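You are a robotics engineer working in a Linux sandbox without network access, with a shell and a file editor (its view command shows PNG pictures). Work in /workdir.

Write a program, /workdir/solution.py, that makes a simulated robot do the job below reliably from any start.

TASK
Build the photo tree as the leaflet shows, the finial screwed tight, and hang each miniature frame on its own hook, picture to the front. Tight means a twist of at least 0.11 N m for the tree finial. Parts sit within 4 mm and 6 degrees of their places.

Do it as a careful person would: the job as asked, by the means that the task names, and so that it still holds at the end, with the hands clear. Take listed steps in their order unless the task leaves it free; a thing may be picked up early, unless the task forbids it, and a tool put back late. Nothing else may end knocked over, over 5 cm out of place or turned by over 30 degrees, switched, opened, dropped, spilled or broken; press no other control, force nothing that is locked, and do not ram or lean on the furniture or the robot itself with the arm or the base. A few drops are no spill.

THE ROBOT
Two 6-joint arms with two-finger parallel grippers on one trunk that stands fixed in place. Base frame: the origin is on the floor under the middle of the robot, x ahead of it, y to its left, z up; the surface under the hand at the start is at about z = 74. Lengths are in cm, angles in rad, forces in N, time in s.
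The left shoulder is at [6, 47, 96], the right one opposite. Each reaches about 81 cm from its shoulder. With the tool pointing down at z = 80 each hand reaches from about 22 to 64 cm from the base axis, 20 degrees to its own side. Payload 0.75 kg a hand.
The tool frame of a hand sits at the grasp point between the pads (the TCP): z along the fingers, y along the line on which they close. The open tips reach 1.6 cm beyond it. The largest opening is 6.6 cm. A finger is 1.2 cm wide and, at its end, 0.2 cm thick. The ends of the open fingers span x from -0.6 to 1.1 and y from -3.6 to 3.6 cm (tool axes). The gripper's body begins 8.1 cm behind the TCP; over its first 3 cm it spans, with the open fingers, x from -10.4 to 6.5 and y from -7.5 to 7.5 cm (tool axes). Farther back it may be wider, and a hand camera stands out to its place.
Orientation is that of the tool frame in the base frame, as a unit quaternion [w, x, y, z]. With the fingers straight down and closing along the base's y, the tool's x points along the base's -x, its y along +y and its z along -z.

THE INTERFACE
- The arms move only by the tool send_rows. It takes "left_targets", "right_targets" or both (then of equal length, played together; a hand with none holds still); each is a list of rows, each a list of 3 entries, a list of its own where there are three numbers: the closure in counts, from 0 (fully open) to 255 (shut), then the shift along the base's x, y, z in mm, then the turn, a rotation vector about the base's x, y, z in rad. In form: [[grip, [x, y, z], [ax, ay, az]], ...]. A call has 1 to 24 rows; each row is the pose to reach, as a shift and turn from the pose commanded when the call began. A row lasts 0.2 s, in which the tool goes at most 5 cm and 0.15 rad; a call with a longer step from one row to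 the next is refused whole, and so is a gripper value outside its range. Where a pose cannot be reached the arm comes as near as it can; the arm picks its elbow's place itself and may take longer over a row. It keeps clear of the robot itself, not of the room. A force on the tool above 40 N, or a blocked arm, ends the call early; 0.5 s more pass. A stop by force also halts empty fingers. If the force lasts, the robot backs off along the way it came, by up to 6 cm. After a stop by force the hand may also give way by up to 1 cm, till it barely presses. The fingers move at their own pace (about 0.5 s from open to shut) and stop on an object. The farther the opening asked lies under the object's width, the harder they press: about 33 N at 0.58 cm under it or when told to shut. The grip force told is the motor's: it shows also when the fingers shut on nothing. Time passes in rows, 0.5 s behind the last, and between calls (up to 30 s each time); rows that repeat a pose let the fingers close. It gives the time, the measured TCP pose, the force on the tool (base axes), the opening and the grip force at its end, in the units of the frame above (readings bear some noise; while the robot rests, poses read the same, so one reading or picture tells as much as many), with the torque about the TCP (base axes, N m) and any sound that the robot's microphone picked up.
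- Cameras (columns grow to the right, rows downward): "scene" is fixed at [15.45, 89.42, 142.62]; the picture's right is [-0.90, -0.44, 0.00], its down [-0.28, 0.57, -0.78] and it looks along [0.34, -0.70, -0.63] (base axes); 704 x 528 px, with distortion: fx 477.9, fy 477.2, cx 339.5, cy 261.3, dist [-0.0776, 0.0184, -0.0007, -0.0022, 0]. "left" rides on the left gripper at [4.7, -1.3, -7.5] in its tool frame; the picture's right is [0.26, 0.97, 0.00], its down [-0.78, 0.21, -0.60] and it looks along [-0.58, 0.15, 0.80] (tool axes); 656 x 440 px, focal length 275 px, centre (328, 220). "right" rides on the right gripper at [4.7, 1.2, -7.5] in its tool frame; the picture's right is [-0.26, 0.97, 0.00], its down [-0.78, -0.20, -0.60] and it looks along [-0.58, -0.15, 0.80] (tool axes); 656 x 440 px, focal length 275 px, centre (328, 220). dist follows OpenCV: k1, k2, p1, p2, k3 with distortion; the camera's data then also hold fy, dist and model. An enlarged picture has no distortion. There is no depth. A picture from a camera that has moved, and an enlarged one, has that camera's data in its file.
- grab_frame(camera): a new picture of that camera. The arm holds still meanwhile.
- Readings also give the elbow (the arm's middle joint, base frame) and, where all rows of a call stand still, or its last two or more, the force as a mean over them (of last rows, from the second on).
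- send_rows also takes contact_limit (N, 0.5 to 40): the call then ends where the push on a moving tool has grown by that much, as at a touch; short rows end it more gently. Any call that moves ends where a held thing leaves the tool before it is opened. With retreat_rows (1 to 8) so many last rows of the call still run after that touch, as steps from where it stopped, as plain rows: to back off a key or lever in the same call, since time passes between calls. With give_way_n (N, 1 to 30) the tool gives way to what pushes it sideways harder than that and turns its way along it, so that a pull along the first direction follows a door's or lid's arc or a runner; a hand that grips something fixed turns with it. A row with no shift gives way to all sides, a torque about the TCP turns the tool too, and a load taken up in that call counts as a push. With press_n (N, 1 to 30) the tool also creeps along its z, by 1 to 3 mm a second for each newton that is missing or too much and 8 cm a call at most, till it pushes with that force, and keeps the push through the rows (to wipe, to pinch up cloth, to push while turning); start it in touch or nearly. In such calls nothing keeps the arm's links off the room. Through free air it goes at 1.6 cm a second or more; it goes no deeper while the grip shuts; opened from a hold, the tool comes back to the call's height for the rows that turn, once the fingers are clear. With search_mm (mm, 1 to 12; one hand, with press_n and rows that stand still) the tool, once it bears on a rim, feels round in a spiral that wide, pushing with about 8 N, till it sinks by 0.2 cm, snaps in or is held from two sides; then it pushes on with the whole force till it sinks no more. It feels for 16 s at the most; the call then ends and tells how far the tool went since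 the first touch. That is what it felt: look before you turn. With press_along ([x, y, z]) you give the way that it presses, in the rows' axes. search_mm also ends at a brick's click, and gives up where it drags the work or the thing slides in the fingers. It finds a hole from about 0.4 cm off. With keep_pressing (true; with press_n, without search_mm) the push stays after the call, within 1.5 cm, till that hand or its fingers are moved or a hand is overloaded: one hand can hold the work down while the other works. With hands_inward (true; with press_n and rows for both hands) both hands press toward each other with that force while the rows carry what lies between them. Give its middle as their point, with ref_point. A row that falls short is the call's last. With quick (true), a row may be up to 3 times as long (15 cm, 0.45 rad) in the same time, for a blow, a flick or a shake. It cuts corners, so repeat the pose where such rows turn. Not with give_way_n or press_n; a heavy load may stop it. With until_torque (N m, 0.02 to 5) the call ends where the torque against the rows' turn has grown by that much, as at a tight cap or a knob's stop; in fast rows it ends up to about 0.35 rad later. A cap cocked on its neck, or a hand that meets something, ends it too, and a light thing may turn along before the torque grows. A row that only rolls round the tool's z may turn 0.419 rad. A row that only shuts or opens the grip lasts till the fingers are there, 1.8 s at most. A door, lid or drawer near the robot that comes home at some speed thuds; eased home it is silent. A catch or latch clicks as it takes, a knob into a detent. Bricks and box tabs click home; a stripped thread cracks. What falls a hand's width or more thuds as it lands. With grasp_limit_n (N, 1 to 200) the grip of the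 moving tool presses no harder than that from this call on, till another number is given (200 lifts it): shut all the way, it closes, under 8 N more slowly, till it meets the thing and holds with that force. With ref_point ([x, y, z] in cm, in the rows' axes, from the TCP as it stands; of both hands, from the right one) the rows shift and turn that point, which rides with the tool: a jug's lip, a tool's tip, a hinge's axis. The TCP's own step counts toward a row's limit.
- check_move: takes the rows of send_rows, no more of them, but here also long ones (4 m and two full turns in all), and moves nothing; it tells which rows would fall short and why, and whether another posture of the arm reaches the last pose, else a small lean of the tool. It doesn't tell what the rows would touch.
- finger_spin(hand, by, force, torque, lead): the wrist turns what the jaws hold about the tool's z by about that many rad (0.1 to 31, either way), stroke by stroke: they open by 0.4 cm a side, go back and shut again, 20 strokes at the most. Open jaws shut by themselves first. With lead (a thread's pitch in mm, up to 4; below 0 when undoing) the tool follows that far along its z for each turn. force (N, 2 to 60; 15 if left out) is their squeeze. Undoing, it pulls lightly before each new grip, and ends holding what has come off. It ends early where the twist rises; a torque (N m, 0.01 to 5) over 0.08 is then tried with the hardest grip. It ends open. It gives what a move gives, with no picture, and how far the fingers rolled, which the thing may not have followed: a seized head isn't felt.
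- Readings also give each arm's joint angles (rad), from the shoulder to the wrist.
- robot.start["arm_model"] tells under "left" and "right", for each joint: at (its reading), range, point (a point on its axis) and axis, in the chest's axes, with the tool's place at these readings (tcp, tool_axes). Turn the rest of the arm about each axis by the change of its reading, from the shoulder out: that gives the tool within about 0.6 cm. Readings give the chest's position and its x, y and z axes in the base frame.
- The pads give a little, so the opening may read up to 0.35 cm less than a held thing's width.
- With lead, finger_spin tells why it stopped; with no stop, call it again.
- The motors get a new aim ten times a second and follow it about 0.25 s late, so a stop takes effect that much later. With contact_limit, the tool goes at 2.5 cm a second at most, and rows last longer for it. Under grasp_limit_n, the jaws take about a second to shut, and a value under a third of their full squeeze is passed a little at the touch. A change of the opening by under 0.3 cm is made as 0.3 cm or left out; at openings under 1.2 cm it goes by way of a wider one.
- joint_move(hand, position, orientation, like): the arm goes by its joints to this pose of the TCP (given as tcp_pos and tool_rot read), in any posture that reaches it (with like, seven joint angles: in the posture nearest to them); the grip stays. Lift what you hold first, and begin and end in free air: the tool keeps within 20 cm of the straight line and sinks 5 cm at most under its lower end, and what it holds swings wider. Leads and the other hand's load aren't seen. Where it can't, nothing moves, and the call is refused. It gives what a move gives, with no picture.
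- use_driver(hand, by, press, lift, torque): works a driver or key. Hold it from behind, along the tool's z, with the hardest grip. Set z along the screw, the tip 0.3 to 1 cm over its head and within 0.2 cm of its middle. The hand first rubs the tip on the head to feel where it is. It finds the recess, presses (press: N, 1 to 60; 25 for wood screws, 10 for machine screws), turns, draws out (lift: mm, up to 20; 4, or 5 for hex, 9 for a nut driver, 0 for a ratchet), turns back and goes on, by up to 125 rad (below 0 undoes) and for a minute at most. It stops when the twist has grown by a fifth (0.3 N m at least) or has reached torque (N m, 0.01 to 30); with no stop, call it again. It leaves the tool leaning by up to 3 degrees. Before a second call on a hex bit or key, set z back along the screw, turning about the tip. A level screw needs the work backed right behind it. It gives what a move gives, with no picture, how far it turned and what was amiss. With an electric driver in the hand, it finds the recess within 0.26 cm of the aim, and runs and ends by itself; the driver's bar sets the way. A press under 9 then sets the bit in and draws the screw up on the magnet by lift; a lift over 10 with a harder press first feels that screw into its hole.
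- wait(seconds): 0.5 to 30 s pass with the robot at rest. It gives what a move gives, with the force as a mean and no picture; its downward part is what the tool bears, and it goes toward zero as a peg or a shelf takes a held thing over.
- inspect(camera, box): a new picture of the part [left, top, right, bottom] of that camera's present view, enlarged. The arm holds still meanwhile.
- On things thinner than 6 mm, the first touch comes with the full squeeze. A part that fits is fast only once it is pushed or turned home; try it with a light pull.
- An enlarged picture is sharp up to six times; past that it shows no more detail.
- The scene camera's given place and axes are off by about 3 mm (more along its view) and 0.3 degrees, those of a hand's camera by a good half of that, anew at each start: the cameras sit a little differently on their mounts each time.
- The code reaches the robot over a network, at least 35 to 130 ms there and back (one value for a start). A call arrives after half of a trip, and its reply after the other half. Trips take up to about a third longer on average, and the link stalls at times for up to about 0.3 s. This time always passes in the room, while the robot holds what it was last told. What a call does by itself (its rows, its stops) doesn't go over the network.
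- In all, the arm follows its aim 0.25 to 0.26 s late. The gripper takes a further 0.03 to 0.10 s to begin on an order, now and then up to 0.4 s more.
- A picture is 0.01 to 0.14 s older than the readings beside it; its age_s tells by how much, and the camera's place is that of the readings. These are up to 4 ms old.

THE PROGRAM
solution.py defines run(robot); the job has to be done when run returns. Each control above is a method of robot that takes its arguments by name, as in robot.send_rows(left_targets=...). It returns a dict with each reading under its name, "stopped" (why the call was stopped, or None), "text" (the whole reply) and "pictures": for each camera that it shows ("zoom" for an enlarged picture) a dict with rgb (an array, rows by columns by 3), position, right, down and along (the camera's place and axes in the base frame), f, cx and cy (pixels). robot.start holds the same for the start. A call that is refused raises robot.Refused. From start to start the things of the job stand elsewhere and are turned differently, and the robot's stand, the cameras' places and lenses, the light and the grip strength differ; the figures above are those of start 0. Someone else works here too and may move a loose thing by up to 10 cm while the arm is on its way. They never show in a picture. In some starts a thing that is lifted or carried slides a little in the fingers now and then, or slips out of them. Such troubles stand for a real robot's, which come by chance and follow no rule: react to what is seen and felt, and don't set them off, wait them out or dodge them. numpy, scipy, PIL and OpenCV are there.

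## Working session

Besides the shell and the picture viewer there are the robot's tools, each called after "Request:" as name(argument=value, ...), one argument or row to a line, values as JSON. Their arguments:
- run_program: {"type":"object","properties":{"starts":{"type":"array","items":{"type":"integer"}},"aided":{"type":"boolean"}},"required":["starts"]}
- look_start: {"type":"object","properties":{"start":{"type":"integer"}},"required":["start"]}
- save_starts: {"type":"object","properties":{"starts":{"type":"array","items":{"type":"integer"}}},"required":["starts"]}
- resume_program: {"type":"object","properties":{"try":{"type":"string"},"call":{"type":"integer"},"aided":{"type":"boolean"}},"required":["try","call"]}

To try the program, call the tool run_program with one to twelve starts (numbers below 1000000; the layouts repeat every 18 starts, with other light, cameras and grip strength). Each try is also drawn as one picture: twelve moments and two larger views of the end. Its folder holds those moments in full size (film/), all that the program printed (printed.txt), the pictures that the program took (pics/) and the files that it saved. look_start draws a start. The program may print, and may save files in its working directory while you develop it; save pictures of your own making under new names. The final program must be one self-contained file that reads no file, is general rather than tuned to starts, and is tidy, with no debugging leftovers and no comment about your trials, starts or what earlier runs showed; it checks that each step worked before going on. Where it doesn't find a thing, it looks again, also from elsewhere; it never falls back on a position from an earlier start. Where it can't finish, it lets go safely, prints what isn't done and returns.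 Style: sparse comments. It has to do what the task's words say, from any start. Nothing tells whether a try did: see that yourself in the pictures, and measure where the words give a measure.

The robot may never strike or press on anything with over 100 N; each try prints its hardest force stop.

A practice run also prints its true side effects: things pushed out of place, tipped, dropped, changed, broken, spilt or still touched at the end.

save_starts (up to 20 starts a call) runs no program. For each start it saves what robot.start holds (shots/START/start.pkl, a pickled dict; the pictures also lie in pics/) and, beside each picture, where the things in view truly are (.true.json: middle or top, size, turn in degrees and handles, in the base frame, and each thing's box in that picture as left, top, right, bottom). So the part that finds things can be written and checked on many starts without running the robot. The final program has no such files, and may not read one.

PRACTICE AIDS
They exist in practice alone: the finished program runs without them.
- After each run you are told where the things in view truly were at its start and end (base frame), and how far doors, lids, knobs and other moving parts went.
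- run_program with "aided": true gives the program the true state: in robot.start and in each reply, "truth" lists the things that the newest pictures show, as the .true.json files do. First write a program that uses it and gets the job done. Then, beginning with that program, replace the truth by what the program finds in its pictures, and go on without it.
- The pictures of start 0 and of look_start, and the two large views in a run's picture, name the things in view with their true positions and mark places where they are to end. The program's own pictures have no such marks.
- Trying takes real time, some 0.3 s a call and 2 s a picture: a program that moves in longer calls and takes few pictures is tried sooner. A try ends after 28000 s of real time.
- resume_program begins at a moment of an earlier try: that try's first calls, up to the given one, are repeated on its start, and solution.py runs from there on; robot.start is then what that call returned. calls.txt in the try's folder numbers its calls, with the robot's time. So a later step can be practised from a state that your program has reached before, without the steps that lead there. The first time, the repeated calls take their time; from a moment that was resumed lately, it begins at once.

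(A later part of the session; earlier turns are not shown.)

```bash
cd /workdir; sed -n 1,330p src/j_job.py
```

```text
# ---------------------------------------------------------------- handling

STROKE = 4.2
BAIL = Z * BAIL_TOP
STEADY = {"trunk": [0, 0, 90], "branch": [0, 0, 0, 61, -113], "finial": [0, 90], "frame": [0, -90, 90], "plate": [0, -90, 90]}
HANGING = np.array([0.1, 0.4, 0.05, 0.5 * DEG, 0.5 * DEG, 4 * DEG])
SLIDE = np.array([0.25, 0.01, 0.25, 0.2 * DEG, 3 * DEG, 0.2 * DEG])


def close_to(thing, point, radius):
    """The points of a thing's surface near a point of its own, in base axes."""
    cloud = thing.model.cloud if thing.model else point[None]
    return apply(thing.T, cloud[norm(cloud - point) < radius])


class Handler(Finder):
    """Takes parts and sets them down, watching them as it does."""

    def watch(self, arm, points, needed, wide=True, sure=0.0):
        """Measure from where the arm is: the whole view, then the region round the points from both cameras."""
        if arm.held:
            arm.held.loosen(SLIDE, PINCH)
        for doubt in (0.6, 2, 0):
            views = [self.look(arm.camera)] if wide else []
            views.append(self.look(arm.camera, points))
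            if self.lens(self.scene).shows(points).mean() > 0.3:
                views.append(self.look(self.scene, points))
            marks = {thing: [view[thing].match.mean() for view in views if thing in view and len(view[thing].P) > 14] for thing in needed}
            weak, wide = [thing for thing, mark in marks.items() if mark and (min(mark) < 0.35 or max(mark) < sure)], True
            if not weak:
                break
            note("WEAK", [(t.name, np.round(marks[t], 2)) for t in weak])  #D
            if doubt and set(weak) & set(self.tree()):
                self.follow_tree(arm.camera)
            for thing in weak:
                if thing is arm.held:
                    thing.loosen(doubt * (3 * SLIDE + spread(0, 0, 4, 4)), PINCH)
                else:
                    self.unsettle(thing, doubt)
        for thing in weak:
            if max(marks[thing]) < max(sure, 0.5) or (np.mean(marks[thing]) < 0.42 and thing not in self.tree()):
                raise Missing(thing)
        self.match = {thing: min(mark, default=9) for thing, mark in marks.items()}  #D

    def unsettle(self, thing, amount):
        """Allow that a thing has moved: within its play if it is in the tree, else with what it stands on."""
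        if thing in self.tree():
            self.stir(1.2 * amount, 3 * amount)
            thing.loosen(amount * spread(0.1, 0.15, 1, 3))
        elif thing.kind in ("board", "foot"):
            thing.loosen(amount * spread(0.5, 0, 0, 3))
        else:
            thing.loosen(amount * spread(0.6, 0.15, 2, 6))
            if thing.parent in (self.branch_board, self.frame_board):
                self.unsettle(thing.parent, amount / 2)

    def tree(self):
        """The parts that the foot carries."""
        things = [self.foot]
        for thing in things:
            things += [t for t in self.things if t.parent is thing]
        return things[1:]

    def covered(self, thing):
        """Whether it is a piece of the stem with the next one on top of it."""
        return any(thing is self.parts[a] and self.parts[b] in self.tree() for a, b in zip(STACK, [*STACK, "finial"][1:]))

    def stir(self, lean, spin):
        """The pieces of the stem have play, and may have moved within it. Those of the trunk tend to tip together."""
        together = np.zeros((len(self.belief.cov), 2))
        for thing in self.tree():
            if thing.name in STACK:
                thing.loosen(spread(0.005, 0.01 * lean, 0.5 * lean, spin))
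                together[thing.at][3:] = thing.base[:2, :3].T * lean * DEG * (thing.kind == "trunk")
            elif thing.kind == "frame":
                thing.loosen(spread(0.02, 0, lean, spin), apply(thing.local, BAIL))
        self.belief.cov += together @ together.T

    def assume_upright(self):
        for thing in self.tree():
            if thing.name in STACK:
                thing.put(thing.parent, shift(z=STACK[thing.name][1]) @ turn(Z, yaw_of(thing.local)), spread(0.03, 0.03, 0.3, 1))
            elif thing.kind == "frame" and thing.berth:
                thing.put(thing.parent, thing.berth.seat, HANGING, thing.pivot)

    def twists(self):
        return wrap(np.array([yaw_of(self.parts[name].T) for name in KNOTS]) - yaw_of(self.foot.T))

    def follow_tree(self, eye=None):
        """A frame's weight can tip the stem over to the end of its play, or back. The jolt can shift the frames."""
        tree = self.tree()
        frames = [thing for thing in tree if thing.kind == "frame"]
        for afresh in (False, True, True):
            if afresh:
                self.assume_upright()
            self.stir(1.6, 1.5)
            for frame in frames:
                frame.loosen(HANGING)
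            pictures = [self.shoot(self.scene, np.vstack([outline_of(thing) for thing in tree])), eye and self.shoot(eye)]
            views = [fit(self.belief, picture, targets, self.things)
                     for targets in ([t for t in self.things if t not in frames], frames) for picture in pictures if picture]
            marks = [s.match.mean() for view in views for t, s in view.items() if t in tree and len(s.P) > 20]
            note("tree", np.round((inv(self.foot.T) @ self.parts["finial"].T)[:2, 3], 2), self.twists(), np.round(sorted(marks)[:3], 2))  #D
            if min(marks, default=1) > 0.35:
                return

    def grip(self, arm, part, grasp, way, back=BACK_OFF, squeeze=200):
        """Close the hand on a part where it rests; `way` are the poses it is to have afterwards."""
        self.park(self.other(arm))
        self.travel(arm, backed(part.T @ grasp.T, back), [T @ grasp.T for T in [part.T, *way]], grasp.wide)
        self.unsettle(part, 0.4)
        for ahead, within, tries in ((2.4, 0.2, 2), (0, 0.12, 6)):
            before = apply(part.T @ grasp.T, PINCH)
            self.watch(arm, close_to(part, apply(grasp.T, PINCH), 4.5), [part])
            note("confirm", part.name, f"{self.match.get(part, 0):.2f}", np.round(10 * (apply(part.T @ grasp.T, PINCH) - before), 1))  #D
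            if norm(apply(part.T @ grasp.T, PINCH) - before) > 0.8:
                raise Trouble(f"the {part.name} has moved")
            arm.settle(backed(part.T @ grasp.T, ahead), within, tries=tries)
        miss = gap(arm.T, part.T @ grasp.T)  #D
        arm.jaws(0, grasp_limit_n=squeeze)
        note("gripped", part.name, arm.opening, grasp.width, mm(miss))  #D
        if not max(grasp.width - 0.4, grasp.width / 3) < arm.opening < grasp.width + 0.3:
            part.failed.append(grasp.T)
            self.let_go(arm, grasp.wide, back)
            raise Missing(part)

    def hold(self, arm, part, grasp, berth):
        self.grip(arm, part, grasp, berth.way, berth.back)
        part.pass_to(arm, spread(0.1, 0.1, 1.5, 1.5) * (1 if grasp.firm else 2))
        arm.held, arm.grasp = part, grasp

    def take(self, arm, part, grasp, berth):
        self.hold(arm, part, grasp, berth)
        if berth.kind == "hook":
            self.unhook(arm, berth)
        else:
            arm.line(pose(berth.owner.T[:3, :3] @ berth.shifts[0]) @ arm.T, 0.8)
            if berth.owner in (self.branch_board, self.frame_board):
                self.unsettle(berth.owner, 0.2)
        local = part.local  #D
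        self.watch(arm, outline_of(part), [part])
        note("in hand", part.name, f"{self.match.get(part, 0):.2f}", mm(gap(part.local, local)))  #D
        if part.tumbled:
            self.read_face(part, self.shoot(arm.camera, outline_of(part)))

    def unhook(self, arm, berth):
        lift, out = berth.shifts
        for _ in range(4):
            arm.settle(self.tool_for(arm, berth, lift), 0.2, apply(arm.held.local, BAIL), 2)
            self.follow_tree(arm.camera)
            self.measure(arm, berth, BAIL, False)
            if self.offset(arm, berth, BAIL)[2] > 0.75:
                break
        arm.line(self.tool_for(arm, berth, out), 0.8)

    def let_go(self, arm, opening, back=BACK_OFF):
        arm.held = None
        arm.jaws(opening)
        arm.line(backed(arm.T, back))

    def leave(self, arm, berth, sigma):
        part = arm.held
        self.place(part, berth.owner, berth.seat, sigma, berth)
        self.let_go(arm, arm.grasp.wide, berth.back)
        if berth.kind == "hook":
            self.follow_tree(arm.camera)
        self.watch(arm, outline_of(part), [part], sure=0.62)
        note("left", part.name, f"{self.match.get(part, 0):.2f}", mm(gap(part.local, berth.seat)))  #D

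    def tool_for(self, arm, berth, d):
        """The tool pose that holds the part shifted by d from its seat."""
        return berth.base @ pose(d) @ berth.seat @ inv(arm.held.local)

    def approach(self, arm, berth):
        seated = self.tool_for(arm, berth, 0 * Z)
        self.travel(arm, self.tool_for(arm, berth, berth.shifts[-1]), [seated, backed(seated, berth.back)])

    def offset(self, arm, berth, point=0 * Z):
        return gap(inv(berth.base) @ arm.held.T @ pose(point), berth.seat @ pose(point))

    def measure(self, arm, berth, point, wide=True):
        """Look at a point of the held part and at the place where it is to go."""
        part = arm.held
        local = part.local  #D
        points = np.vstack([close_to(part, point, 3.3), close_to(berth.owner, apply(berth.seat, point), 3.3)])
        branches = [thing for thing in self.tree() if thing.parent is berth.owner and thing.kind == "branch"]
        self.watch(arm, points, [part, berth.owner, *branches], wide)
        note("measure", f"{self.match.get(part, 0):.2f} {self.match.get(berth.owner, 0):.2f}", mm(self.offset(arm, berth)), "slid", mm(gap(part.local, local)), f"doubt {part.doubt(berth.owner, point):.3f}")  #D

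    def sink(self, arm, berth, aside, step=0.4):
        """Lower the part toward its seat till it stops."""
        stalls, height = 0, self.offset(arm, berth)[2]
        while stalls < 2 and height > -0.3:
            before = height
            arm.line(self.tool_for(arm, berth, aside + Z * (height - step)), 0.4, touching=True)
            height = self.offset(arm, berth)[2]
            stalls = stalls + 1 + (height < 0.15) if before - height < 0.1 else 0
            note("  down", mm(self.offset(arm, berth)), arm.reply[arm.name + "_wrist_force"])  #D

    def coax(self, arm, berth, entry):
        """Nudge a flat part across its slot till the lower corner drops in, then along it to the end, and straighten it."""
        origin, along = arm.held.local[:3, 3], berth.seat[:3, 0]
        for _ in range(7):
            self.unsettle(berth.owner, 0.15)
            self.measure(arm, berth, 0 * Z, False)
            miss = self.offset(arm, entry)[:3]
            if miss[2] > 0.42:
                arm.urge(-0.25 * np.sign(miss[1]) * berth.base[:3, 1], origin)
            elif miss @ along < 0.2:
                arm.urge(0.3 * berth.T[:3, 0], origin)
            else:
                self.sink(arm, entry, 0.35 * along)
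                return self.sink(arm, berth, 0.05 * along)

    def insert(self, arm, berth):
        """Slide the held part down onto a tenon or into a slot. If it catches, try a little to each side."""
        origin, entry = arm.held.local[:3, 3], berth
        if arm.held.kind in ("plate", "frame"):
            # A flat part goes in by one corner, and the end of the slot then lines it up.
            entry = peg(berth.owner, shift(z=berth.depth - 0.24) @ berth.seat @ shift(x=-0.25) @ turn(Y, 6), 0.55)
        self.approach(arm, berth)
        self.measure(arm, berth, 0 * Z)
        for aside in 0.07 * np.array([0 * X, 0 * X, -Y, Y, X, -X, 0 * X]):
            arm.settle(self.tool_for(arm, entry, Z * (entry.depth + 0.45)), 0.15, origin, 3)
            self.measure(arm, berth, 0 * Z, False)
            arm.settle(self.tool_for(arm, entry, aside + Z * (entry.depth + 0.15)), 0.06, origin, 8, (1, 1, 2.5))
            note("ready", mm(self.offset(arm, entry)))  #D
            self.sink(arm, entry, aside)
            if entry is not berth:
                self.coax(arm, berth, entry)
            self.stir(0.6, 0.5)
            self.measure(arm, berth, 0 * Z, berth.owner in self.tree())
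            miss = self.offset(arm, berth)[:3]
            if -0.35 < miss[2] < max(0.2, berth.depth - 0.9) and norm(miss[:2]) < 0.5:
                return
            arm.line(self.tool_for(arm, berth, miss * (1, 1, 0) + Z * (entry.depth + 0.7)), 0.8)
            if berth.owner in self.tree():
                self.follow_tree(arm.camera)
        raise Trouble(f"the {arm.held.name} does not go in")

    def guide(self, arm, berth, d):
        """Bring the bail of the held frame to this offset from its seat. The hook gives way easily."""
        for leeway in (0.3, 0.3, 0.7) if d[2] > 0.5 else (0.7,) * 3:
            arm.settle(self.tool_for(arm, berth, d), 0.17, apply(arm.held.local, BAIL), 4)
            self.stir(0.3, 0.3)
            self.measure(arm, berth, BAIL - Z, False)
            if (abs(self.offset(arm, berth, BAIL)[:3] - d) < (0.4, leeway, 0.45)).all():
                return
        raise Trouble(f"the {arm.held.name} frame misses its hook")

    def hang(self, arm, berth):
        (lift, out), stages = berth.shifts, []
        if norm(self.offset(arm, berth, BAIL)[:3]) > 1.6:
            self.approach(arm, berth)
            stages = [out + Y * 0.9, lift]
        self.stir(0.7, 1)
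        self.measure(arm, berth, BAIL - Z)
        for _ in range(3):
            # A bail that bears on the prong would drag the branch along, so it is shifted in the air.
            for d in stages or [0.7 * lift + Y * self.offset(arm, berth, BAIL)[1], 0.7 * lift]:
                self.guide(arm, berth, d)
            self.guide(arm, berth, Z * 0.15)
            stages = []
            if abs(self.offset(arm, berth, BAIL)[1]) < 0.25:
                return

    def lay(self, arm, berth):
        self.approach(arm, berth)
        self.measure(arm, berth, 0 * Z)
        arm.settle(self.tool_for(arm, berth, Z * 0.5), 0.2, arm.held.local[:3, 3], 3)
        self.sink(arm, berth, 0 * Z)

    def set_down(self, arm, berth):
        how, doubt = {"hook": (self.hang, HANGING),
                      "table": (self.lay, spread(0.3, 0.1, 2, 4))}.get(berth.kind, (self.insert, spread(0.05, 0.15, 1.5, 3)))
        try:
            how(arm, berth)
        except Trouble:
            if arm.holds() and norm(self.offset(arm, berth)[:3]) < norm(berth.shifts[-1]) - 0.5:
                start = self.offset(arm, berth)[:3] * (1, 1, 0)
                for d in berth.shifts:
                    arm.line(self.tool_for(arm, berth, start + d), 0.8)
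            raise
        self.leave(arm, berth, doubt)


# ---------------------------------------------------------------- the job

def in_way(model, T, sweep, margin):
    return any(FOOT.clearance(apply(inv(at) @ T, model.cloud), margin) < margin for at in sweep)


class Job(Handler):
    def __init__(self, robot):
        super().__init__(robot)
        self.surveyed, self.site, self.done, self.touch_ups = False, None, [], 0

    def plan(self, part, goals, stops, patience=3):
        """Plan straight to a goal, or else by way of other hooks or places on the table, which are kept in `stops`."""
        holder = next((arm for arm in self.arms if arm.held is part), None)
        start = None if holder else self.berth_of(part)
        planner = Planner(self, part, holder)
        found = planner.plan(start, goals)
        for enough in (8, 14, np.inf, np.inf)[:patience + 1]:
            if not found or found[-1] > enough:
                stops += self.spare_hooks(part) if enough == 8 and part.kind == "frame" else self.free_spots(part) if patience else []
                found = planner.plan(start, goals, stops, 4)
        return found

    def bring(self, part, goals):
        """Get the part into a hand that can put it at one of the goals. Returns that arm and goal."""
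        stops = []
        for arm in self.arms:
            if arm.held is not part:
                self.put_by(arm.held)
        for _ in range(10):
            found = self.plan(part, goals, stops)
            if not found:
                if part.parent not in self.arms and not part.berth:
                    self.shove(part)
                raise Trouble(f"no way to handle the {part.name}")
            arm, grasp, berth, _ = found
            note("plan", part.name, arm.name, "goal" if berth in goals else (berth.kind, np.round(berth.T[:3, 3], 1)), np.round(grasp.T[:3, 1:3].T.ravel(), 2), f"{found[-1]:.1f}")  #D
            if arm.held is not part:
                self.take(arm, part, grasp, self.berth_of(part))
                snap(self, part.name + " in hand")  #D
            elif berth in goals:
                return arm, berth
            else:
                self.set_down(arm, berth)
```

```bash
cd /workdir; sed -n 330,725p src/j_job.py
```

```text
                self.set_down(arm, berth)
        raise Trouble(f"the {part.name} does not get to its place")

    def put_by(self, part, avoid=()):
        """Move a part, if one is given, to a free place on the table."""
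        if part:
            self.set_down(*self.bring(part, self.free_spots(part, avoid)))

    def berth_of(self, part):
        if part.berth:
            return Berth(part.berth.kind, part.parent, part.local, part.berth.shifts, pivot=part.pivot)
        return Berth("table", self.table, inv(self.table.T) @ part.T, [Z * 3.0])

    def free_spots(self, part, avoid=(), count=80):
        """Places on the table for the part, within reach, clear of other things and of the foot at the poses to avoid."""
        room, spots, model = Room(self, self.left, [part]), [], part.model
        rests = [(rest_on(model, turn(X, tilt)), 0.5 + 2 * (part.kind in ("frame", "plate"))) for tilt in STEADY[part.kind]]
        if self.tree() and part.kind == "frame":
            avoid = [self.foot.T @ shift(x=x) for x in (-10, 0, 10)]
        if part.parent in self.arms and not part.parent.grasp.firm:
            rests.append((rest_on(model, facing(0, 20) @ pose(R=part.local), 0.3), 20))
        for i in range(30 * count):
            rest, cost = rests[len(spots) % len(rests) if i % 3 else 0]
            seat = shift(*RANDOM.uniform((-50, 6), (50, 36))) @ turn(Z, RANDOM.uniform(0, 360)) @ rest
            T, points = self.table.T @ seat, apply(seat, model.points)
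            if (len(spots) < count and min(norm((T[:3, 3] - arm.shoulder)[:2]) for arm in self.arms) < 64 and points[:, 1].min() > 2
                    and LEAFLET.clearance(points, 2) >= 2 and room.to_things(model, T, 2.5) >= 2.5 and not in_way(model, T, avoid, 4)):
                spots.append(Berth("table", self.table, seat, [Z * 3.0], cost))
        return spots

    def shove(self, part):
        """Push a part that no grasp fits toward a free place, with the shut fingers."""
        spots = np.array([spot.T[:3, 3] for spot in self.free_spots(part, count=150)])
        cloud, centre, shut = apply(part.T, part.model.cloud), apply(part.T, part.model.centre), finger_model(0.0)
        turns = np.array([facing(yaw, pitch) @ turn(Z, roll) @ pose(-PINCH)
                          for yaw, pitch, roll in grid(range(0, 360, 20), range(5, 70, 15), (0, 90, 180))])
        turns[:, 2, 3] = cloud[:, 2].min() + min(np.ptp(cloud[:, 2]) / 3, 0.4) - (turns[:, 2, :3] @ shut.points.T).min(1)
        rooms, options = Planner(self, part).rooms, []
        for way in around(Z, X, 20):
            if min(rooms[self.left].to_things(part.model, pose(way * d + Z * 0.6) @ part.T, 1) for d in (1, 2, 3, 4)) > 0:
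                behind = ((cloud - centre) @ way)[abs((cloud - centre) @ cross(Z, way)) < 0.8].min() - 1.3
                paths = np.stack([pose(centre * (1, 1, 0) + way * (behind + d)) @ turns @ shift(z=-back)
                                  for d, back in ((0, 3), (0, 0), (2, 0), (4, 0), (6, 0), (6, 3))], 1)
                left = norm((spots - centre - 5 * way)[:, :2]).min()
                for arm in self.arms if left < max(norm((spots - centre)[:, :2]).min(), 4) else ():
                    costs = arm.strain(paths).max(1)[:, 0] + left - 2 * paths[:, 1, 2, 2] ** 2
                    options += [(cost, arm, path) for cost, path in zip(costs, paths) if cost < np.inf]
        for _, arm, path in sorted(options, key=lambda option: option[0]):
            if (all(shut.clearance(apply(inv(T), cloud), 1) > 0.3 for T in path[:2])
                    and all(rooms[arm].freedom(q, 0, 0.5) > 0.06 for q in arm.angles(path)[:, 0])):
                note("shove", part.name, arm.name, np.round(path[4, :3, 3] - path[1, :3, 3], 1), np.round(path[1, :3, 2], 2))  #D
                self.park(self.other(arm))
                self.travel(arm, path[0], path, 0.01)
                before = part.T
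                self.watch(arm, outline_of(part), [part])
                path = pose(part.T[:3, 3] - before[:3, 3]) @ path
                arm.settle(path[1], 0.12, tries=3, touching=True)
                arm.line(path[4], 0.5, touching=True)
                arm.line(path[5])
                raise Missing(part)

    def hooks(self):
        return [hook(self.parts[name], side) for name, side in HOOKS.values()]

    def spare_hooks(self, part):
        return [berth for berth in self.hooks() if not self.obstacles(part, berth)]

    def obstacles(self, frame, berth):
        """The parts that stand or hang where this frame would have to pass to get onto the hook."""
        sweep, tree = np.vstack([apply(T, frame.model.cloud) for T in (berth.T, *berth.way)]), self.tree()
        parts = [t for t in self.things if t.name in ORDER and t is not frame and (t.kind == "frame" or t not in tree)]
        return [t for t in parts if t.model.clearance(apply(inv(t.T), sweep), 2) < (0.1 if t in tree else 1.2)]

    def goals_for(self, name):
        parts = self.parts
        if name in HOOKS:
            return [hook(parts[HOOKS[name][0]], HOOKS[name][1])]
        if name == "plate":
            return [peg(self.foot, shift(0, SLOT_Y, FOOT_TOP - SLOT_DEPTH), SLOT_DEPTH)]
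        if name == "finial":
            return [stud(parts["threaded trunk"])]
        owner, height, depth = STACK[name]
        square = 90 * round((yaw_of(self.foot.T) - yaw_of(parts[owner].T)) / 90)
        turns = (0, 90, 180, 270) if parts[name].kind == "trunk" else (0,)
        return [peg(parts[owner], shift(z=height) @ turn(Z, square + a), depth, 3 * (a > 0)) for a in turns]

    def rehearse(self, site, bound):
        """What the job would cost with the foot at this site. The steps that are most often cramped come first."""
        kept, whole = [(t, t.parent, t.local) for t in self.things], 0
        for name in ("finial", "plate", "threaded trunk", "long", *HOOKS):
            self.foot.local = site
            for earlier in ORDER[:ORDER.index(name)]:
                goal = self.goals_for(earlier)[0]
                self.parts[earlier].parent, self.parts[earlier].local = goal.owner, goal.seat
            part, goals = self.parts[name], self.goals_for(name)
            found = self.plan(part, goals, [], 0) if part.kind in ("frame", "plate") else Planner(self, part).plan(goals[0], goals[:1])
            whole += found[-1] * (1.5 if name == "plate" else 0.5) if found else 15 if name in HOOKS else 60
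            whole += 8 * len(self.obstacles(part, goals[0])) if name in HOOKS else 0
            if name == "finial":
                whole += min(1.5 * self.spinner(goals[0].T)[0], 100)
                whole += 20 * (not Planner(self, part).plan(self.berth_of(part), [self.berth_of(part)]))
            for thing, parent, local in kept:
                thing.parent, thing.local = parent, local
            if whole > bound:
                break
        return whole

    def choose_site(self):
        """Where the foot should stand so that both arms reach what they have to."""
        room = Room(self, self.left, [t for t in self.things if t.kind != "board"])
        best, least, front = self.foot.T, np.inf, max(self.table.T[0, 3] + 7.2, 36.5)
        for x, reach, yaw in grid(front + np.array([1.5, 0, 3]), (50, 49, 51, 47.7, 52, 46.5), (20, 25)):
            y = self.left.shoulder[1] - np.sqrt(max(reach ** 2 - (x - self.left.shoulder[0]) ** 2, 0))
            site = pose((x, y, TABLE)) @ turn(Z, yaw - 90)
            if room.to_things(FOOT, site, 1) > 0.7:
                cost = self.rehearse(site, least - yaw / 5) + yaw / 5
                note("site", x, y, yaw, f"{cost:.1f}")  #D
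                if cost < least:
                    best, least = site, cost
        return best

    def spinner(self, T):
        """Cost, arm and grasp for turning a finial at this pose: upright, the wrist wound back for a stroke."""
        options = []
        for arm in self.arms:
            grasp = Grasp(Z * 2.0, X, -Z, 0, 2.56, 0, 0.9, pinch=Z * 0.7)
            wound = np.nan_to_num(arm.angles(T @ grasp.T)[0, 5]) * arm.side - STROKE / 2
            grasp.T = grasp.T @ turn(Z, wound / DEG)
            options.append((arm.strain(np.array([T @ grasp.T @ shift(z=-back) for back in (0, 2.6)])).max(0)[0], arm, grasp))
        return min(options, key=lambda option: option[0])

    def stroke(self, arm, steps):
        """Turn the gripped finial by one stroke of the wrist. Tells whether it came tight."""
        twists = [0, 0]
        for _ in range(steps):
            arm.roll(STROKE / steps, 0.1 / steps)
            twists.append(arm.twist())
            if twists[-1] > 0.26 or min(twists[-3:]) > 0.17:
                note("tight", np.round(twists[2:], 2))  #D
                return True
        note("stroke", np.round(twists[2:], 2), arm.opening)  #D
        return False

    def screw(self):
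        finial = self.parts["finial"]
        _, arm, grasp = self.spinner(finial.T)
        self.grip(arm, finial, grasp, [], 2.6, squeeze=24)
        try:
            for _ in range(16):
                wound = arm.q[5]
                if self.stroke(arm, 3 if finial.local[2, 3] > TRUNK_TOP + HUB_TOP + 0.2 else 15):
                    snap(self, "tight")  #D
                    arm.roll(-0.5)
                    return self.untwist(arm)
                arm.jaws(grasp.wide)
                arm.roll((arm.q[5] - wound) * arm.side)
                finial.nudge(np.r_[0, 0, -0.07 * (finial.local[2, 3] > TRUNK_TOP + HUB_TOP), 0, 0, 0])
                finial.loosen(spread(0.02, 0.06, 0.3, 0))
                self.stir(0.2, 1.5)
                self.watch(arm, close_to(finial, 0 * Z, 3.3), [finial], False)
                note("finial at", np.round(finial.local[:3, 3] - Z * 7.5, 2), mm(gap(arm.T, finial.T @ grasp.T)), self.twists())  #D
                arm.settle(finial.T @ grasp.T, 0.12)
                arm.jaws(0)
            raise Trouble("the finial does not come tight")
        finally:
            self.let_go(arm, grasp.wide + 0.7, 2.6)

    def untwist(self, arm):
        """Tightening winds up the play in the stem. Turn the branches square with the foot, the lowest first."""
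        def measured(spin):
            self.stir(0.2, spin)
            self.look(self.scene, np.vstack([outline_of(self.parts[name]) for name in KNOTS]))
            self.look(arm.camera)
            note("twists", self.twists(), arm.twist())  #D
            return self.twists()

        twists = measured(3)
        for level, (within, lead) in enumerate(((2, 1), (2, 1), (1.2, 0))):
            for _ in range(7):
                angle = np.clip(twists[level] + lead * np.sign(twists[level]), twists[-1] - 13, twists[-1] + 13)
                if abs(twists[level]) < within or abs(angle) < 1:
                    break
                arm.roll(angle * DEG)
                for name in ("upper trunk", "threaded trunk"):
                    self.parts[name].nudge(np.r_[0, 0, 0, 0, 0, -angle * DEG / 2])
                twists = measured(0.5 + abs(angle) / 4)

    def drag(self, goal):
        """Slide the foot by its tenon toward the goal. It is too heavy to lift."""
        foot, d = self.foot, gap(goal, self.foot.T)
        start, *stops = [Berth("table", self.table, inv(self.table.T) @ nudged(foot.T, d * share), [0 * Z], 15 * (1 - share))
                         for share in (0, 1, 0.8, 0.6, 0.4, 0.2)]
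        planner = Planner(self, foot)
        for _, grasp in planner.options:
            grasp.cost -= abs(unit(d[:3]) @ (foot.T @ grasp.T)[:3, 1])
        found = planner.plan(start, stops)
        if not found:
            raise Trouble("the foot is out of reach")
        arm, grasp, goal = *found[:2], found[2].T
        if not grasp.firm:
            goal = nudged(foot.T, d * (0.35, 0.35, 0, 0, 0, 0))
        self.grip(arm, foot, grasp, [goal], squeeze=200 if grasp.firm else 14)
        foot.pass_to(arm, spread(0.1, 0.01, 0.1, 1))
        try:
            for _ in range(3):
                d = gap(goal, foot.T) * (1, 1, 1, 0, 0, 1)
                if norm(d[:2]) > 0.4 or abs(d[5]) > 3 * DEG:
                    arm.line(nudged(foot.T, d) @ inv(foot.local), 0.8, touching=True)
                    note("drag", mm(gap(foot.T, goal)), arm.reply[arm.name + "_wrist_force"], arm.opening)  #D
            arm.slack_off()
        finally:
            foot.put(None, pose(np.r_[foot.T[:2, 3], TABLE], levelled(foot.T)), np.zeros(6))
            self.let_go(arm, grasp.wide)
            self.lose(foot)
        if not self.pin_down(foot, foot.T, []):
            raise Missing(foot)
        note("foot", mm(gap(foot.T, goal)))  #D

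    def place_foot(self):
        self.site = self.choose_site() if self.site is None else self.site
        for _ in range(7):
            goal, d = self.site, gap(self.site, self.foot.T)
            if norm(d[:2]) < 0.8 and abs(d[5]) < 4 * DEG:
                return
            if norm(d[:2]) < 9 * abs(d[5]):
                # The grip can turn the foot only while it slides, so it goes out and back.
                room, half = Room(self, self.left, [self.foot]), goal @ turn(Z, -d[5] / DEG / 2)
                goal = max((pose(way * 6 * abs(d[5])) @ half for way in around(Z, X, 45) if way[0] > -0.1),
                           key=lambda T: room.to_things(FOOT, T, 1))
                d = gap(goal, self.foot.T)
            sweep = [nudged(self.foot.T, d * share) for share in np.linspace(0.1, 1, 10)]
            for part in [t for t in self.things if t.parent is None and t.kind not in ("board", "foot")]:
                if in_way(part.model, part.T, sweep, 0.8):
                    self.put_by(part, sweep)
            self.drag(goal)

    def seated(self, name):
        part, point = self.parts[name], pose(BAIL if name in HOOKS else 0 * Z)
        room = {"frame": (0.5, 1.3, 0.5, 20, 20, 35), "finial": (0.4, 0.4, 0.8, 12, 12, 360)}.get(part.kind, (0.3, 0.3, 0.3, 6, 6, 10))
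        return part in self.things and any(
            part.parent is goal.owner and (abs(gap(part.local @ point, goal.seat @ point)) < room * spread(1, 1, 1, 1)).all()
            for goal in self.goals_for(name))

    def square_up(self):
        """Take the tree by its finial and set the stem upright, the branches square with the foot."""
        finial = self.parts["finial"]
        _, arm, grasp = self.spinner(finial.T)
        self.grip(arm, finial, grasp, [], 2.6, squeeze=24)
        try:
            tool = inv(finial.T) @ arm.T
            self.assume_upright()
            arm.settle(finial.T @ tool, 0.15, tries=3, touching=True)
            self.untwist(arm)
        finally:
            self.let_go(arm, grasp.wide + 0.7, 2.6)
        self.follow_tree(arm.camera)

    def straighten(self, name):
        """If a frame hangs askew or off the middle of its hook, set it right there. Tells whether it was touched."""
        frame, goal = self.parts[name], self.goals_for(name)[0]
        miss = gap(frame.local, goal.seat)
        found = (abs(miss[1]) > 0.35 or abs(miss[5]) > 5 * DEG) and Planner(self, frame).plan(self.berth_of(frame), [goal])
        if found:
            note("straighten", name, mm(miss), found[0].name, found[-1])  #D
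            self.done.remove(name)
            self.hold(found[0], frame, found[1], goal)
            self.set_down(found[0], goal)
        return bool(found)

    def inspect(self):
        """Look the finished tree over from two sides. Tells whether it stands as it should."""
        self.review()
        self.look(self.gaze(apply(self.foot.T, 16 * Z), 28) or self.scene)
        for arm in self.arms:
            self.park(arm)
        for thing, sight in self.look(self.scene, np.vstack([outline_of(thing) for thing in self.tree()])).items():
            if thing.kind == "frame" and self.read_face(thing, sight.picture) and not self.seated(thing.name):
                self.view_face(thing)
        snap(self, "inspected")  #D
        self.done = [name for name in self.done if name not in HOOKS or self.seated(name)]
        top = inv(self.foot.T) @ self.parts["finial"].T
        note("FINAL", np.round(top[:2, 3], 2), self.twists(), [mm(gap(self.parts[n].local, self.goals_for(n)[0].seat))[[1, 5]].round().tolist() for n in HOOKS], len(self.done))  #D
        if norm(top[:2, 3]) > 0.3 or abs(self.twists()).max() > 3.5:
            self.square_up()
            return False
        if not set(ORDER) <= set(self.done):
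            return False
        self.touch_ups += 1
        return self.touch_ups > 2 or not any([self.straighten(name) for name in HOOKS])

    def mount(self, name):
        part = self.parts[name]
        if not self.seated(name):
            for other in self.obstacles(part, self.goals_for(name)[0]) if name in HOOKS else ():
                self.put_by(other)
            self.set_down(*self.bring(part, self.goals_for(name)))
            if part.tumbled:
                self.view_face(part)
        if not self.seated(name):
            raise Trouble(f"the {name} does not sit right")
        if name == "finial":
            snap(self, "on stud")  #D
            self.screw()

    def relocate(self, thing):
        """Find a thing again, first near its last place."""
        note("RELOCATE", thing.name)  #D
        centre = apply(thing.T, thing.model.centre)
        berths = self.homes(thing) + [thing.berth] * bool(thing.berth)
        if thing.name in ORDER and all(name in self.done for name in ORDER[:min(ORDER.index(thing.name), len(STACK))]):
            hooks = [b for b in self.hooks() if thing.kind == "frame"]
            berths += [Berth(b.kind, b.owner, shift(y=y) @ b.seat, b.shifts, pivot=b.pivot) for b in hooks for y in (-0.8, 0, 0.8)]
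            berths += self.goals_for(thing.name)
        near = [apply(berth.T, thing.model.centre) for berth in berths]
        self.locate(thing, [np.vstack([patch(centre, 13)] + [p for p in near if norm((p - centre)[:2]) < 13])], berths)
        if thing.name in self.done and (thing is self.foot and not self.tree() or thing is not self.foot and not self.seated(thing.name)):
            self.done.remove(thing.name)

    def review(self):
        """Look over the whole workplace and find what is no longer where it was."""
        for thing in self.things:
            if thing.parent not in self.arms:
                self.unsettle(thing, 0.15)
        if self.tree():
            self.follow_tree()
        amiss = []
        for group in ([t for t in self.things if t.T[1, 3] * side > -8] for side in (1, -1)):
            seen = self.look(self.scene, np.vstack([outline_of(t) for t in group]), 2)
            amiss += [t for t in group if t in seen and len(seen[t].P) > 12 and seen[t].match.mean() < 0.3 and t.parent not in self.arms]
            note("review", {t.name[:5]: f"{s.match.mean():.2f}" for t, s in seen.items() if s.match.mean() < 0.5})  #D
        for thing in sorted(set(amiss), key=lambda t: (t.kind not in ("board", "foot"), -t.T[2, 3])):
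            seen = self.look(self.scene, outline_of(thing), 2)
            if thing in seen and seen[thing].match.mean() < 0.35 and not self.covered(thing):
                self.relocate(thing)

    def recover(self, trouble):
        """Get the hands free and learn how things stand."""
        for arm in self.arms:
            if arm.held and not arm.holds():
                part, arm.held = arm.held, None
                self.place(part, None, part.T, np.zeros(6))
                self.lose(part)
            if not arm.held and Room(self, arm).freedom(arm.true_angles(arm.q), arm.opening) < 1:
                self.let_go(arm, min(arm.opening + 0.6, OPEN), 3)
        if isinstance(trouble, Missing) and trouble.args[0].parent not in self.arms and not self.covered(trouble.args[0]):
            self.lose(trouble.args[0])
        for arm in self.arms:
            if isinstance(trouble, Unseen):
                self.put_by(arm.held)
            self.park(arm)
        self.review()
        for thing in list(self.lost):
            self.relocate(thing)

    def work(self):
        """Go through the steps that are still to do."""
        for name in ["foot", *ORDER]:
            if name not in self.done:
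                snap(self, name)  #D
                self.place_foot() if name == "foot" else self.mount(name)
                self.done.append(name)
        for arm in self.arms:
            self.park(arm)

    def give_up(self):
        for arm in self.arms:
                self.put_by(arm.held)
                if arm.held:
                    self.let_go(arm, OPEN, 2)
                self.park(arm)
        print("Not done:", ", ".join(name for name in ORDER if name not in self.done) or "the tree does not stand square")

    def build(self):
        trouble, setbacks = None, []
        while setbacks.count(len(self.done)) < 9 and len(setbacks) < 50:
            try:
                if not self.surveyed:
                    self.survey()
                elif trouble:
                    self.recover(trouble)
                self.surveyed, trouble = True, None
                self.work()
                if self.inspect():
                    return
            except Exception as error:
                trouble = error
                _trouble(self, error)  #D
                snap(self, "trouble")  #D
            setbacks.append(len(self.done))
        self.give_up()


def run(robot):
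    Job(robot).build()
```

```bash
cd /workdir; cat src/g_site.py; sed -n 1,130p src/f_arm.py
```

```text
# ---------------------------------------------------------------- the workplace

RESTS = np.array([(heading, -1.3, 2.75, 0, 1.1, 0) for heading in (0.7, 1.4, 0, -0.7)])
UNFOLD = np.array([0, 0.45, -0.3, 0, 0, 0])
WORK_AREA = np.vstack([grid(range(28, 70, 4), range(-50, 56, 4), [77]), grid((36, 40), range(-10, 25, 4), range(76, 104, 3))])


class Room:
    """What one arm has to keep clear of, as things stand now."""

    def __init__(self, site, arm, without=()):
        self.arm, self.table = arm, inv(site.table.T)
        things = [t for t in site.things if t not in without and t is not arm.held]
        self.clouds = [apply(t.T, t.model.cloud) for t in things]
        self.centres = np.array([apply(t.T, t.model.centre) for t in things]).reshape(-1, 3)
        self.radii = np.array([t.model.radius for t in things])
        self.coarse = np.vstack([c[::7] for c in self.clouds] + [np.zeros(3)])
        self.slabs = [(TABLE_TOP, shift(z=-10 * bool(site.lost)) @ self.table), (LEAFLET, self.table), (PLATFORM, np.eye(4))]
        other = site.other(arm)
        self.other = other.balls(other.true_angles(other.q))

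    def to_things(self, model, T, limit):
        near = np.flatnonzero(norm(self.centres - apply(T, model.centre)) < self.radii + model.radius + limit)
        return model.clearance(apply(inv(T), np.vstack([self.clouds[i] for i in near])), limit) if len(near) else limit

    def clearance(self, model, T, limit):
        to_slabs = min(slab.clearance(apply(back @ T, model.cloud), limit) for slab, back in self.slabs)
        return min(self.to_things(model, T, limit), to_slabs)

    def body(self, angles, limit):
        """Clearance of the palm and the links in this posture."""
        centres, radii = self.arm.balls(angles)
        to_other = (cdist(centres, self.other[0]) - radii[:, None] - self.other[1]).min() - 2
        centres, radii = centres[5:-3], radii[5:-3]
        to_things = (cdist(centres, self.coarse).min(1) - radii).min()
        to_slabs = min((slab.depth(apply(back, centres)) - radii).min() for slab, back in self.slabs)
        palm = self.clearance(palm_model(self.arm.side), self.arm.chain(angles)[0], limit)
        return min(palm, to_other, to_things, to_slabs)

    def freedom(self, angles, opening, limit=2.0):
        """Clearance of the whole arm with what it holds."""
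        T, held = self.arm.chain(angles)[0], self.arm.held
        least = min(self.body(angles, limit), self.clearance(finger_model(round(opening, 1)), T, limit))
        return min(least, self.clearance(held.model, T @ held.local, limit)) if held else least

    def inset(self, angles):
        """How far behind the table's edge the held part is: should it slip, it is to land on the table."""
        held = self.arm.held
        return apply(self.table @ self.arm.chain(angles)[0] @ held.local, held.model.centre)[1] if held else np.inf

    def route(self, start, goal, opening):
        """Postures that lead freely from one posture to another, found by growing a tree from each end."""
        ends = np.array([start, goal])
        tight = np.array([self.freedom(q, opening) for q in ends])
        inset = min(4, *map(self.inset, ends)) - 1

        def free(a, b):
            """The share of the straight way from a to b that is free."""
            n = int(norm((b - a) * LEVER) / 1.2) + 1
            for i in range(1, n + 1):
                q = a + (b - a) * i / n
                needed = min(1.5, (tight - 0.2 - 0.15 * abs(tight) + 0.12 * norm((ends - q) * LEVER)).min())
                if self.inset(q) < inset or self.freedom(q, opening) < needed:
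                    return (i - 1) / n
            return 1

        def advance(a, b):
            """Postures from a toward b, as far as the way is free. The wrist passes straight with the other joints still."""
            stops, path = [b], [a]
            if a[4] * b[4] < 0:
                straight = a + (b - a) * a[4] / (a[4] - b[4])
                stops = [straight + np.eye(6)[4] * np.copysign(0.22, q[4]) for q in (a, b)] + stops
            for stop in stops:
                share = free(path[-1], stop)
                if share < 1:
                    return path[1:] + [path[-1] + (stop - path[-1]) * share * (stop[4] * path[-1][4] > 0)]
                path.append(stop)
            return path[1:]

        def grow(tree, target):
            branch = tree[norm((np.array([path[-1] for path in tree]) - target) * LEVER).argmin()]
            tree.append(branch + advance(branch[-1], target))
            return tree[-1]

        trees = [[[start]], [[goal]]]
        for k in range(1500):
            inset -= 0.02
            near = grow(trees[k % 2], self.detour(ends, min(3 + k / 10, 14)) if k else goal)
            far = grow(trees[1 - k % 2], near[-1])
            if far[-1] is near[-1]:
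                path, out = (near + far[-2::-1])[::1 - 2 * (k % 2)], [start]
                while len(path) > 1:
                    ways = ((i, advance(path[0], path[i])) for i in range(len(path) - 1, 1, -1))
                    i, way = next(((i, way) for i, way in ways if way[-1] is path[i]), (1, path[1:2]))
                    out, path = out + way, path[i:]
                return out[1:]
        raise Trouble(f"no free way for the {self.arm.name} arm")

    def detour(self, ends, scatter):
        while True:
            q = ends[0] + (ends[1] - ends[0]) * np.clip(RANDOM.uniform(-0.7, 1.7), 0, 1)
            T = self.arm.chain(q)[0]
            away = Z * RANDOM.uniform(-0.3, 2) - T[:3, 2] * RANDOM.uniform(0, 1)
            T = nudged(T, scatter * (np.r_[away, 0, 0, 0] + RANDOM.normal(size=6) * spread(0.6, 0.3, 1.5, 3)))
            options = self.arm.angles(T)[np.isfinite(self.arm.strain(T))]
            if len(options) and norm((apply(T, -WRIST * Z) - self.arm.shoulder)[:2]) > 11:
                return options[norm(options - q).argmin()]


class Site:
    """The robot, its cameras and the things whose places are known."""

    def __init__(self, robot):
        self.robot, self.belief, self.things, self.lost = robot, Belief(), [], []
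        self.arms = self.left, self.right = [Arm(robot, self.belief, name) for name in ("left", "right")]
        shot = robot.start["pictures"]["scene"]
        self.scene = Thing(self.belief, "scene", None, None, camera_pose(shot), spread(0.35, 0.35, 0.3, 0.3))
        self.lenses = {name: Lens(robot.start["pictures"][name], eye)
                       for name, eye in (("scene", self.scene), ("left", self.left.camera), ("right", self.right.camera))}
        self.table = Thing(self.belief, "table", None, None, pose((20, 0, TABLE)) @ turn(Z, -90), np.zeros(6))
        for name, lens in self.lenses.items():
            table_hue(Picture(robot.start["pictures"][name], lens.eye, self.lens(lens.eye).blockers))
        self.choose_rests(WORK_AREA)

    def other(self, arm):
        return self.right if arm is self.left else self.left

    def add(self, kind, name, model):
        """A thing whose place is not known yet."""
        thing = Thing(self.belief, name, model, None, np.eye(4), np.zeros(6))
        thing.kind, thing.berth, thing.tumbled, thing.failed = kind, None, False, []
        self.lost.append(thing)
        return thing

    def lose(self, thing):
        if thing in self.things:
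            self.things.remove(thing)
            self.lost.append(thing)

    def place(self, thing, parent, local, sigma, berth=None):
        thing.put(parent, local, sigma, berth and berth.pivot)
        thing.berth = berth
        if thing in self.lost:
            self.lost.remove(thing)
            self.things.append(thing)

    def lens(self, eye):
        """The camera's plain view as it is now, without taking a picture."""
        lens = self.lenses[eye.name]
        lens.T, lens.blockers = eye.T, [(PLATFORM, np.eye(4), 0)] + [shape for arm in self.arms for shape in arm.outline(eye)]
        return lens

    def shoot(self, eye, points=None, margin=0.6):
        """A picture: the whole view, or one enlarged round these points. None if they are out of view."""
        lens = self.lens(eye)
        middle, size = lens.size / 2, lens.size
        if points is not None:
            u, z = lens.project(points)
            if not ((z > 2) & (u > 0).all(1) & (u < size).all(1)).any():
                return None
            low, high = np.clip(u[z > 2].min(0), 0, size), np.clip(u[z > 2].max(0), 0, size)
            size = size * np.clip(((high - low + 2 * margin * lens.f / z[z > 2].mean()) / size).max(), 1 / 6, 1)
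            middle = np.clip((low + high) / 2, size / 2, lens.size - size / 2)
        if points is None and eye is not self.scene:
            shot = self.robot.grab_frame(camera=eye.name)["pictures"][eye.name]
        else:
            corners = np.r_[middle - size / 2, middle + size / 2].round().astype(int).tolist()
            shot = self.robot.inspect(camera=eye.name, box=corners)["pictures"]["zoom"]
        if eye.parent:
            eye.parent.refine(camera_pose(shot) @ inv(eye.parent.mount), 4)
        return Picture(shot, eye, lens.blockers)

    def look(self, eye, points=None, margin=0.6):
        """Take a picture and fit all known things to it. Returns the sights of those in view."""
        picture = self.shoot(eye, points, margin)
        if not picture:
            return {}
        before = self.belief.save()
        seen = fit(self.belief, picture, self.things, self.things)
        if eye.parent and agreement(seen) < 0.6:
            # The arm may not be where it is thought to be.
            first = self.belief.save()
            self.belief.restore(before)
            eye.parent.distrust(0.8)
            again = fit(self.belief, picture, self.things, self.things)
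            note("DISTRUST", eye.name, round(agreement(seen), 2), round(agreement(again), 2))  #D
            if again and agreement(again) > max(agreement(seen) + 0.12, 0.62):
                return again
            self.belief.restore(first)
        return seen

    def go(self, arm, goal, opening=None):
        """Move the arm by a free way to these joint readings. Where two joints line up, it goes by a joint move."""
        if abs(arm.q - arm.rest).max() < 0.15:
            arm.swing(arm.rest + UNFOLD)
        elif arm.astray:
            arm.swing(arm.q)
        path = Room(self, arm).route(arm.true_angles(arm.q), arm.true_angles(goal), max(opening or 0, arm.opening))
        if opening:
            arm.count = round(np.interp(opening, *COUNTS))
        last, leg = arm.q, []
        for angles in path[:-1]:
            q = 2 * angles - arm.true_angles(angles)
            if leg and angles[4] * arm.true_angles(last)[4] < 0:
                arm.drive(leg)
                arm.swing(q)
                leg = []
            else:
                leg += [q, q]
            last = q
        slow = min(2.0 / (norm((goal - last) * LEVER) + 1e-6), 0.5)
        arm.drive(leg + [goal + (last - goal) * slow * k for k in (1, 0.3, 0)])

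    def travel(self, arm, T, later=(), opening=None):
        """Move the tool to this pose, in a posture that suits the later poses too."""
        cost = np.minimum(arm.strain(np.array([T, *later])), 20).max(0) + 0.15 * norm(arm.angles(T) - arm.q)
        self.go(arm, arm.posture(T, cost.argmin()), opening)

    def gaze(self, target, distance, arms=None, heading=None, across=None):
        """Bring a hand's camera to look down at the target between its fingers. Returns that camera, if any can.

        With `across`, the normal of a face, it looks at that face at a slant."""
        options, arms = [], [arm for arm in arms or self.arms if not arm.held]
        for arm, (yaw, pitch) in itertools.product(arms, grid(range(-180, 180, 20), range(-25, 36 if across is None else 76, 10))):
            R, ray = facing(yaw, pitch), apply(arm.camera.local, distance * unit(np.array([0, -0.3, 1])))
            T = pose(target - R[:3, :3] @ ray, R)
            aside = 0 if heading is None else abs(wrap(yaw - heading)) / 30
            if across is None or abs(unit(apply(T, HAND_EYE) - target) @ across) > 0.6:
                options.append((arm.strain(T)[0] + abs(pitch + 5) / 20 + aside, arm, T))
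        for cost, arm, T in sorted(options, key=lambda option: option[0])[:40]:
            room = Room(self, arm)
            room.other = self.other(arm).balls(self.other(arm).parked())
            if cost < 20 and room.freedom(arm.angles(T)[0], OPEN) > 1.9:
                self.park(self.other(arm))
                self.go(arm, arm.posture(T, 0), OPEN)
                return arm.camera

    def choose_rests(self, points):
        """Let each arm rest, folded, where it hides the fewest of these points from the scene camera."""
        lens = self.lens(self.scene)
        for arm in self.arms:
            scores = []
            for q in RESTS:
                lens.blockers = arm.outline(self.scene, q)
                scores.append(lens.shows(points).mean() - 0.01 * abs(q[0] - 0.7))
            arm.rest = RESTS[np.argmax(scores)]

    def park(self, arm):
        if abs(arm.q - arm.parked()).max() > 0.15:
            self.go(arm, arm.rest + UNFOLD)
            arm.swing(arm.rest)


# ---------------------------------------------------------------- the arms

UPPER, ELBOW_OFFSET, FORE, WRIST = 30.0, 5.955, 30.0, 19.97
LOW = np.array([-1.6, -1.7, 0.36, -2.95, -1.72, -2.95])
HIGH = np.array([2.2, 1.15, 2.95, 2.95, 2.12, 2.95])
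LEVER = np.array([45.0, 50.0, 35.0, 12.0, 20.0, 8.0])
DOWN = np.diag([-1.0, 1, -1, 1])
COUNTS = ((0, 0.99, 1.9, 3.51, 4.99, OPEN), (255, 215, 180, 120, 60, 0))


def about_y(a):
    c, s = np.cos(a), np.sin(a)
    return np.array([[c, 0, s], [0, 1, 0], [-s, 0, c]])


def about_z(a):
    c, s = np.cos(a), np.sin(a)
    return np.array([[c, -s, 0], [s, c, 0], [0, 0, 1]])


def facing(yaw, pitch):
    """Fingers down, then leaned by `pitch` degrees toward the heading `yaw`."""
    return turn(Z, yaw) @ turn(Y, -pitch) @ DOWN


class Linkage:
    """The nominal kinematics of one arm."""

    def __init__(self, side):
        self.side, self.shoulder = side, np.array([6.0, 47.0 * side, 96.0])

    def chain(self, q):
        """The tool's pose, and a point and the direction of each joint's axis."""
        R1 = about_z(-self.side * q[0])
        R3 = R1 @ about_y(q[1] + q[2])
        R4 = R3 @ about_z(-self.side * q[3])
        R6 = R4 @ about_y(q[4]) @ about_z(-self.side * q[5])
        elbow = self.shoulder + R1 @ about_y(q[1]) @ (ELBOW_OFFSET, 0, UPPER)
        wrist = elbow + FORE * R3[:, 2]
        points = np.array([self.shoulder, self.shoulder, elbow, wrist, wrist, wrist])
        axes = np.array([-self.side * Z, R1[:, 1], R1[:, 1], -self.side * R3[:, 2], R4[:, 1], -self.side * R6[:, 2]])
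        return pose(wrist + WRIST * R6[:, 2], R6), points, axes

    def angles(self, T):
        """For each tool pose the two postures with the elbow up, the wrist bent either way; NaN out of reach."""
        x, y, h = np.moveaxis(T[..., :3, 3] - WRIST * T[..., :3, 2] - self.shoulder, -1, 0)
        r, upper = np.hypot(x, y), np.hypot(UPPER, ELBOW_OFFSET)
        cos = (r * r + h * h - upper ** 2 - FORE ** 2) / (2 * upper * FORE)
        bend = np.arccos(np.where(abs(cos) < 1, cos, np.nan))
        heading, lead = np.arctan2(y, x), np.arctan2(ELBOW_OFFSET, UPPER)
        lift = np.arctan2(r, h) - np.arctan2(FORE * np.sin(bend), upper + FORE * cos)
        c, s, cp, sp = np.cos(heading), np.sin(heading), np.cos(lift + bend), np.sin(lift + bend)
        forearm = np.stack([np.stack(v, -1) for v in ((c * cp, s * cp, -sp), (-s, c, 0 * c), (c * sp, s * sp, cp))], -2)
        M = forearm @ T[..., :3, :3]
        roll, spin = np.arctan2(M[..., 1, 2], M[..., 0, 2]), np.arctan2(M[..., 2, 1], -M[..., 2, 0])
        q = np.stack([-self.side * heading, lift - lead, bend + lead, -self.side * roll,
                      np.arccos(np.clip(M[..., 2, 2], -1, 1)), -self.side * spin], -1)
        return np.stack([q, q * (1, 1, 1, 1, -1, 1) - np.copysign((0, 0, 0, np.pi, 0, np.pi), q)], -2)

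    def strain(self, T):
        """A cost for working in these postures. It grows toward the joints' limits and toward a straight wrist."""
        q = self.angles(T)
        room = np.minimum(q - LOW, HIGH - q)
        room[..., 4] = np.minimum(room[..., 4], abs(q[..., 4]) - 0.14)
        cost = np.maximum(1 - room / (0.3, 0.3, 0.5, 0.3, 0.3, 0.3), 0) ** 2 @ (2, 2, 6, 2, 2, 2)
        return np.where((room > 0).all(-1), cost + 0.1 * abs(q[..., 3]) + 0.1 * abs(q[..., 5]), np.inf)

    def load(self, q):
        """Gravity's torque on each joint, in N m."""
        T, points, axes = self.chain(q)
        centres = np.array([(points[1] + points[2]) / 2, (points[2] + points[3]) / 2, points[3] + 8 * T[:3, 2]])
        weights = np.array([[8, 8, 9], [8, 8, 9], [0, 8, 9], [0, 0, 9], [0, 0, 9], [0, 0, 0]]) / 100
        arm = weights @ centres - weights.sum(1)[:, None] * points
        return arm[:, 0] * axes[:, 1] - arm[:, 1] * axes[:, 0]

    def balls(self, q):
        """Centres and radii of spheres round the links, the last three round the hand."""
        T, points, _ = self.chain(q)
        t = np.linspace(0, 1, 7)[:, None]
        centres = np.vstack([points[1] + t * (points[2] - points[1]), points[2] + t[1:] * (points[3] - points[2]),
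                             apply(T, [(0, 0, -16), (-1.5, 0, -10), (0, 0, -3)])])
        return centres, np.array([7, 5, 4, 4, 4, 5, 6, 6, 5, 4.5, 4.5, 5, 4.5, 5.5, 9.5, 6])


class Arm(Linkage):
    """An arm whose joints stick, sag and read a little wrong. `T` is where its tool truly is."""

    WOBBLE = np.array([2.0, 2.5, 2.5, 4.0, 4.0, 4.0]) / 1000
    NOISE = np.array([0.5, 0.5, 0.6, 0.8, 0.8, 0.8]) / 1000

    def __init__(self, robot, belief, name):
        super().__init__(1 if name == "left" else -1)
        self.robot, self.belief, self.name = robot, belief, name
        # Joint offsets, joint flex under gravity, the shoulder's place, and what changes from move to move.
        sigma = np.r_[np.zeros(7), 0.002, 0.004, 0.01, 0.01, 0, np.full(3, 0.3), self.WOBBLE]
        self.error, self.at = np.zeros(len(sigma)), belief.add(self, sigma)
        self.distrust(1)
        self.slack, self.count, self.held, self.dropped = np.zeros(6), 0, None, False
        self.read(robot.start)
        self.command, self.astray = self.aim(), True
        self.mount = inv(self.T) @ camera_pose(robot.start["pictures"][name])
        self.camera = Thing(belief, name, None, self, self.mount, spread(0.15, 0.15, 0.25, 0.25))
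        self.fingers = Thing(belief, "fingers", None, self, np.eye(4), spread(0.02, 0.02, 0.1, 0.1))

    def read(self, reply):
        self.q = np.delete(reply[self.name + "_joint angles"], 2)
        self.opening, self.reply = reply[self.name + "_grip_width"], reply
        turned = Rotation.from_quat(np.roll(reply[self.name + "_tool_rot"], -1)).as_matrix()
        self.refine(pose(reply[self.name + "_tcp_pos"], turned), 0.5)

    def refine(self, tool, turn_weight):
        """Joint angles are rounded; the tool's pose tells them more finely."""
        T, points, axes = self.chain(self.q)
        weight = np.r_[np.full(3, 0.1), np.full(3, turn_weight)]
        J = np.vstack([cross(axes, T[:3, 3] - points).T, axes.T]) * weight[:, None]
        self.q = self.q + np.linalg.solve(J.T @ J + np.eye(6), J.T @ (gap(tool, T) * weight))
        self.frames = None

    def true_angles(self, q):
        return q + self.error[:6] + self.error[6:12] * self.load(q) + self.error[15:]

    def true_chain(self, q):
        T, points, axes = self.chain(self.true_angles(q))
        return pose(self.error[12:15]) @ T, points + self.error[12:15], axes

    @property
    def T(self):
        self.frames = self.frames or self.true_chain(self.q)
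        return self.frames[0]
```

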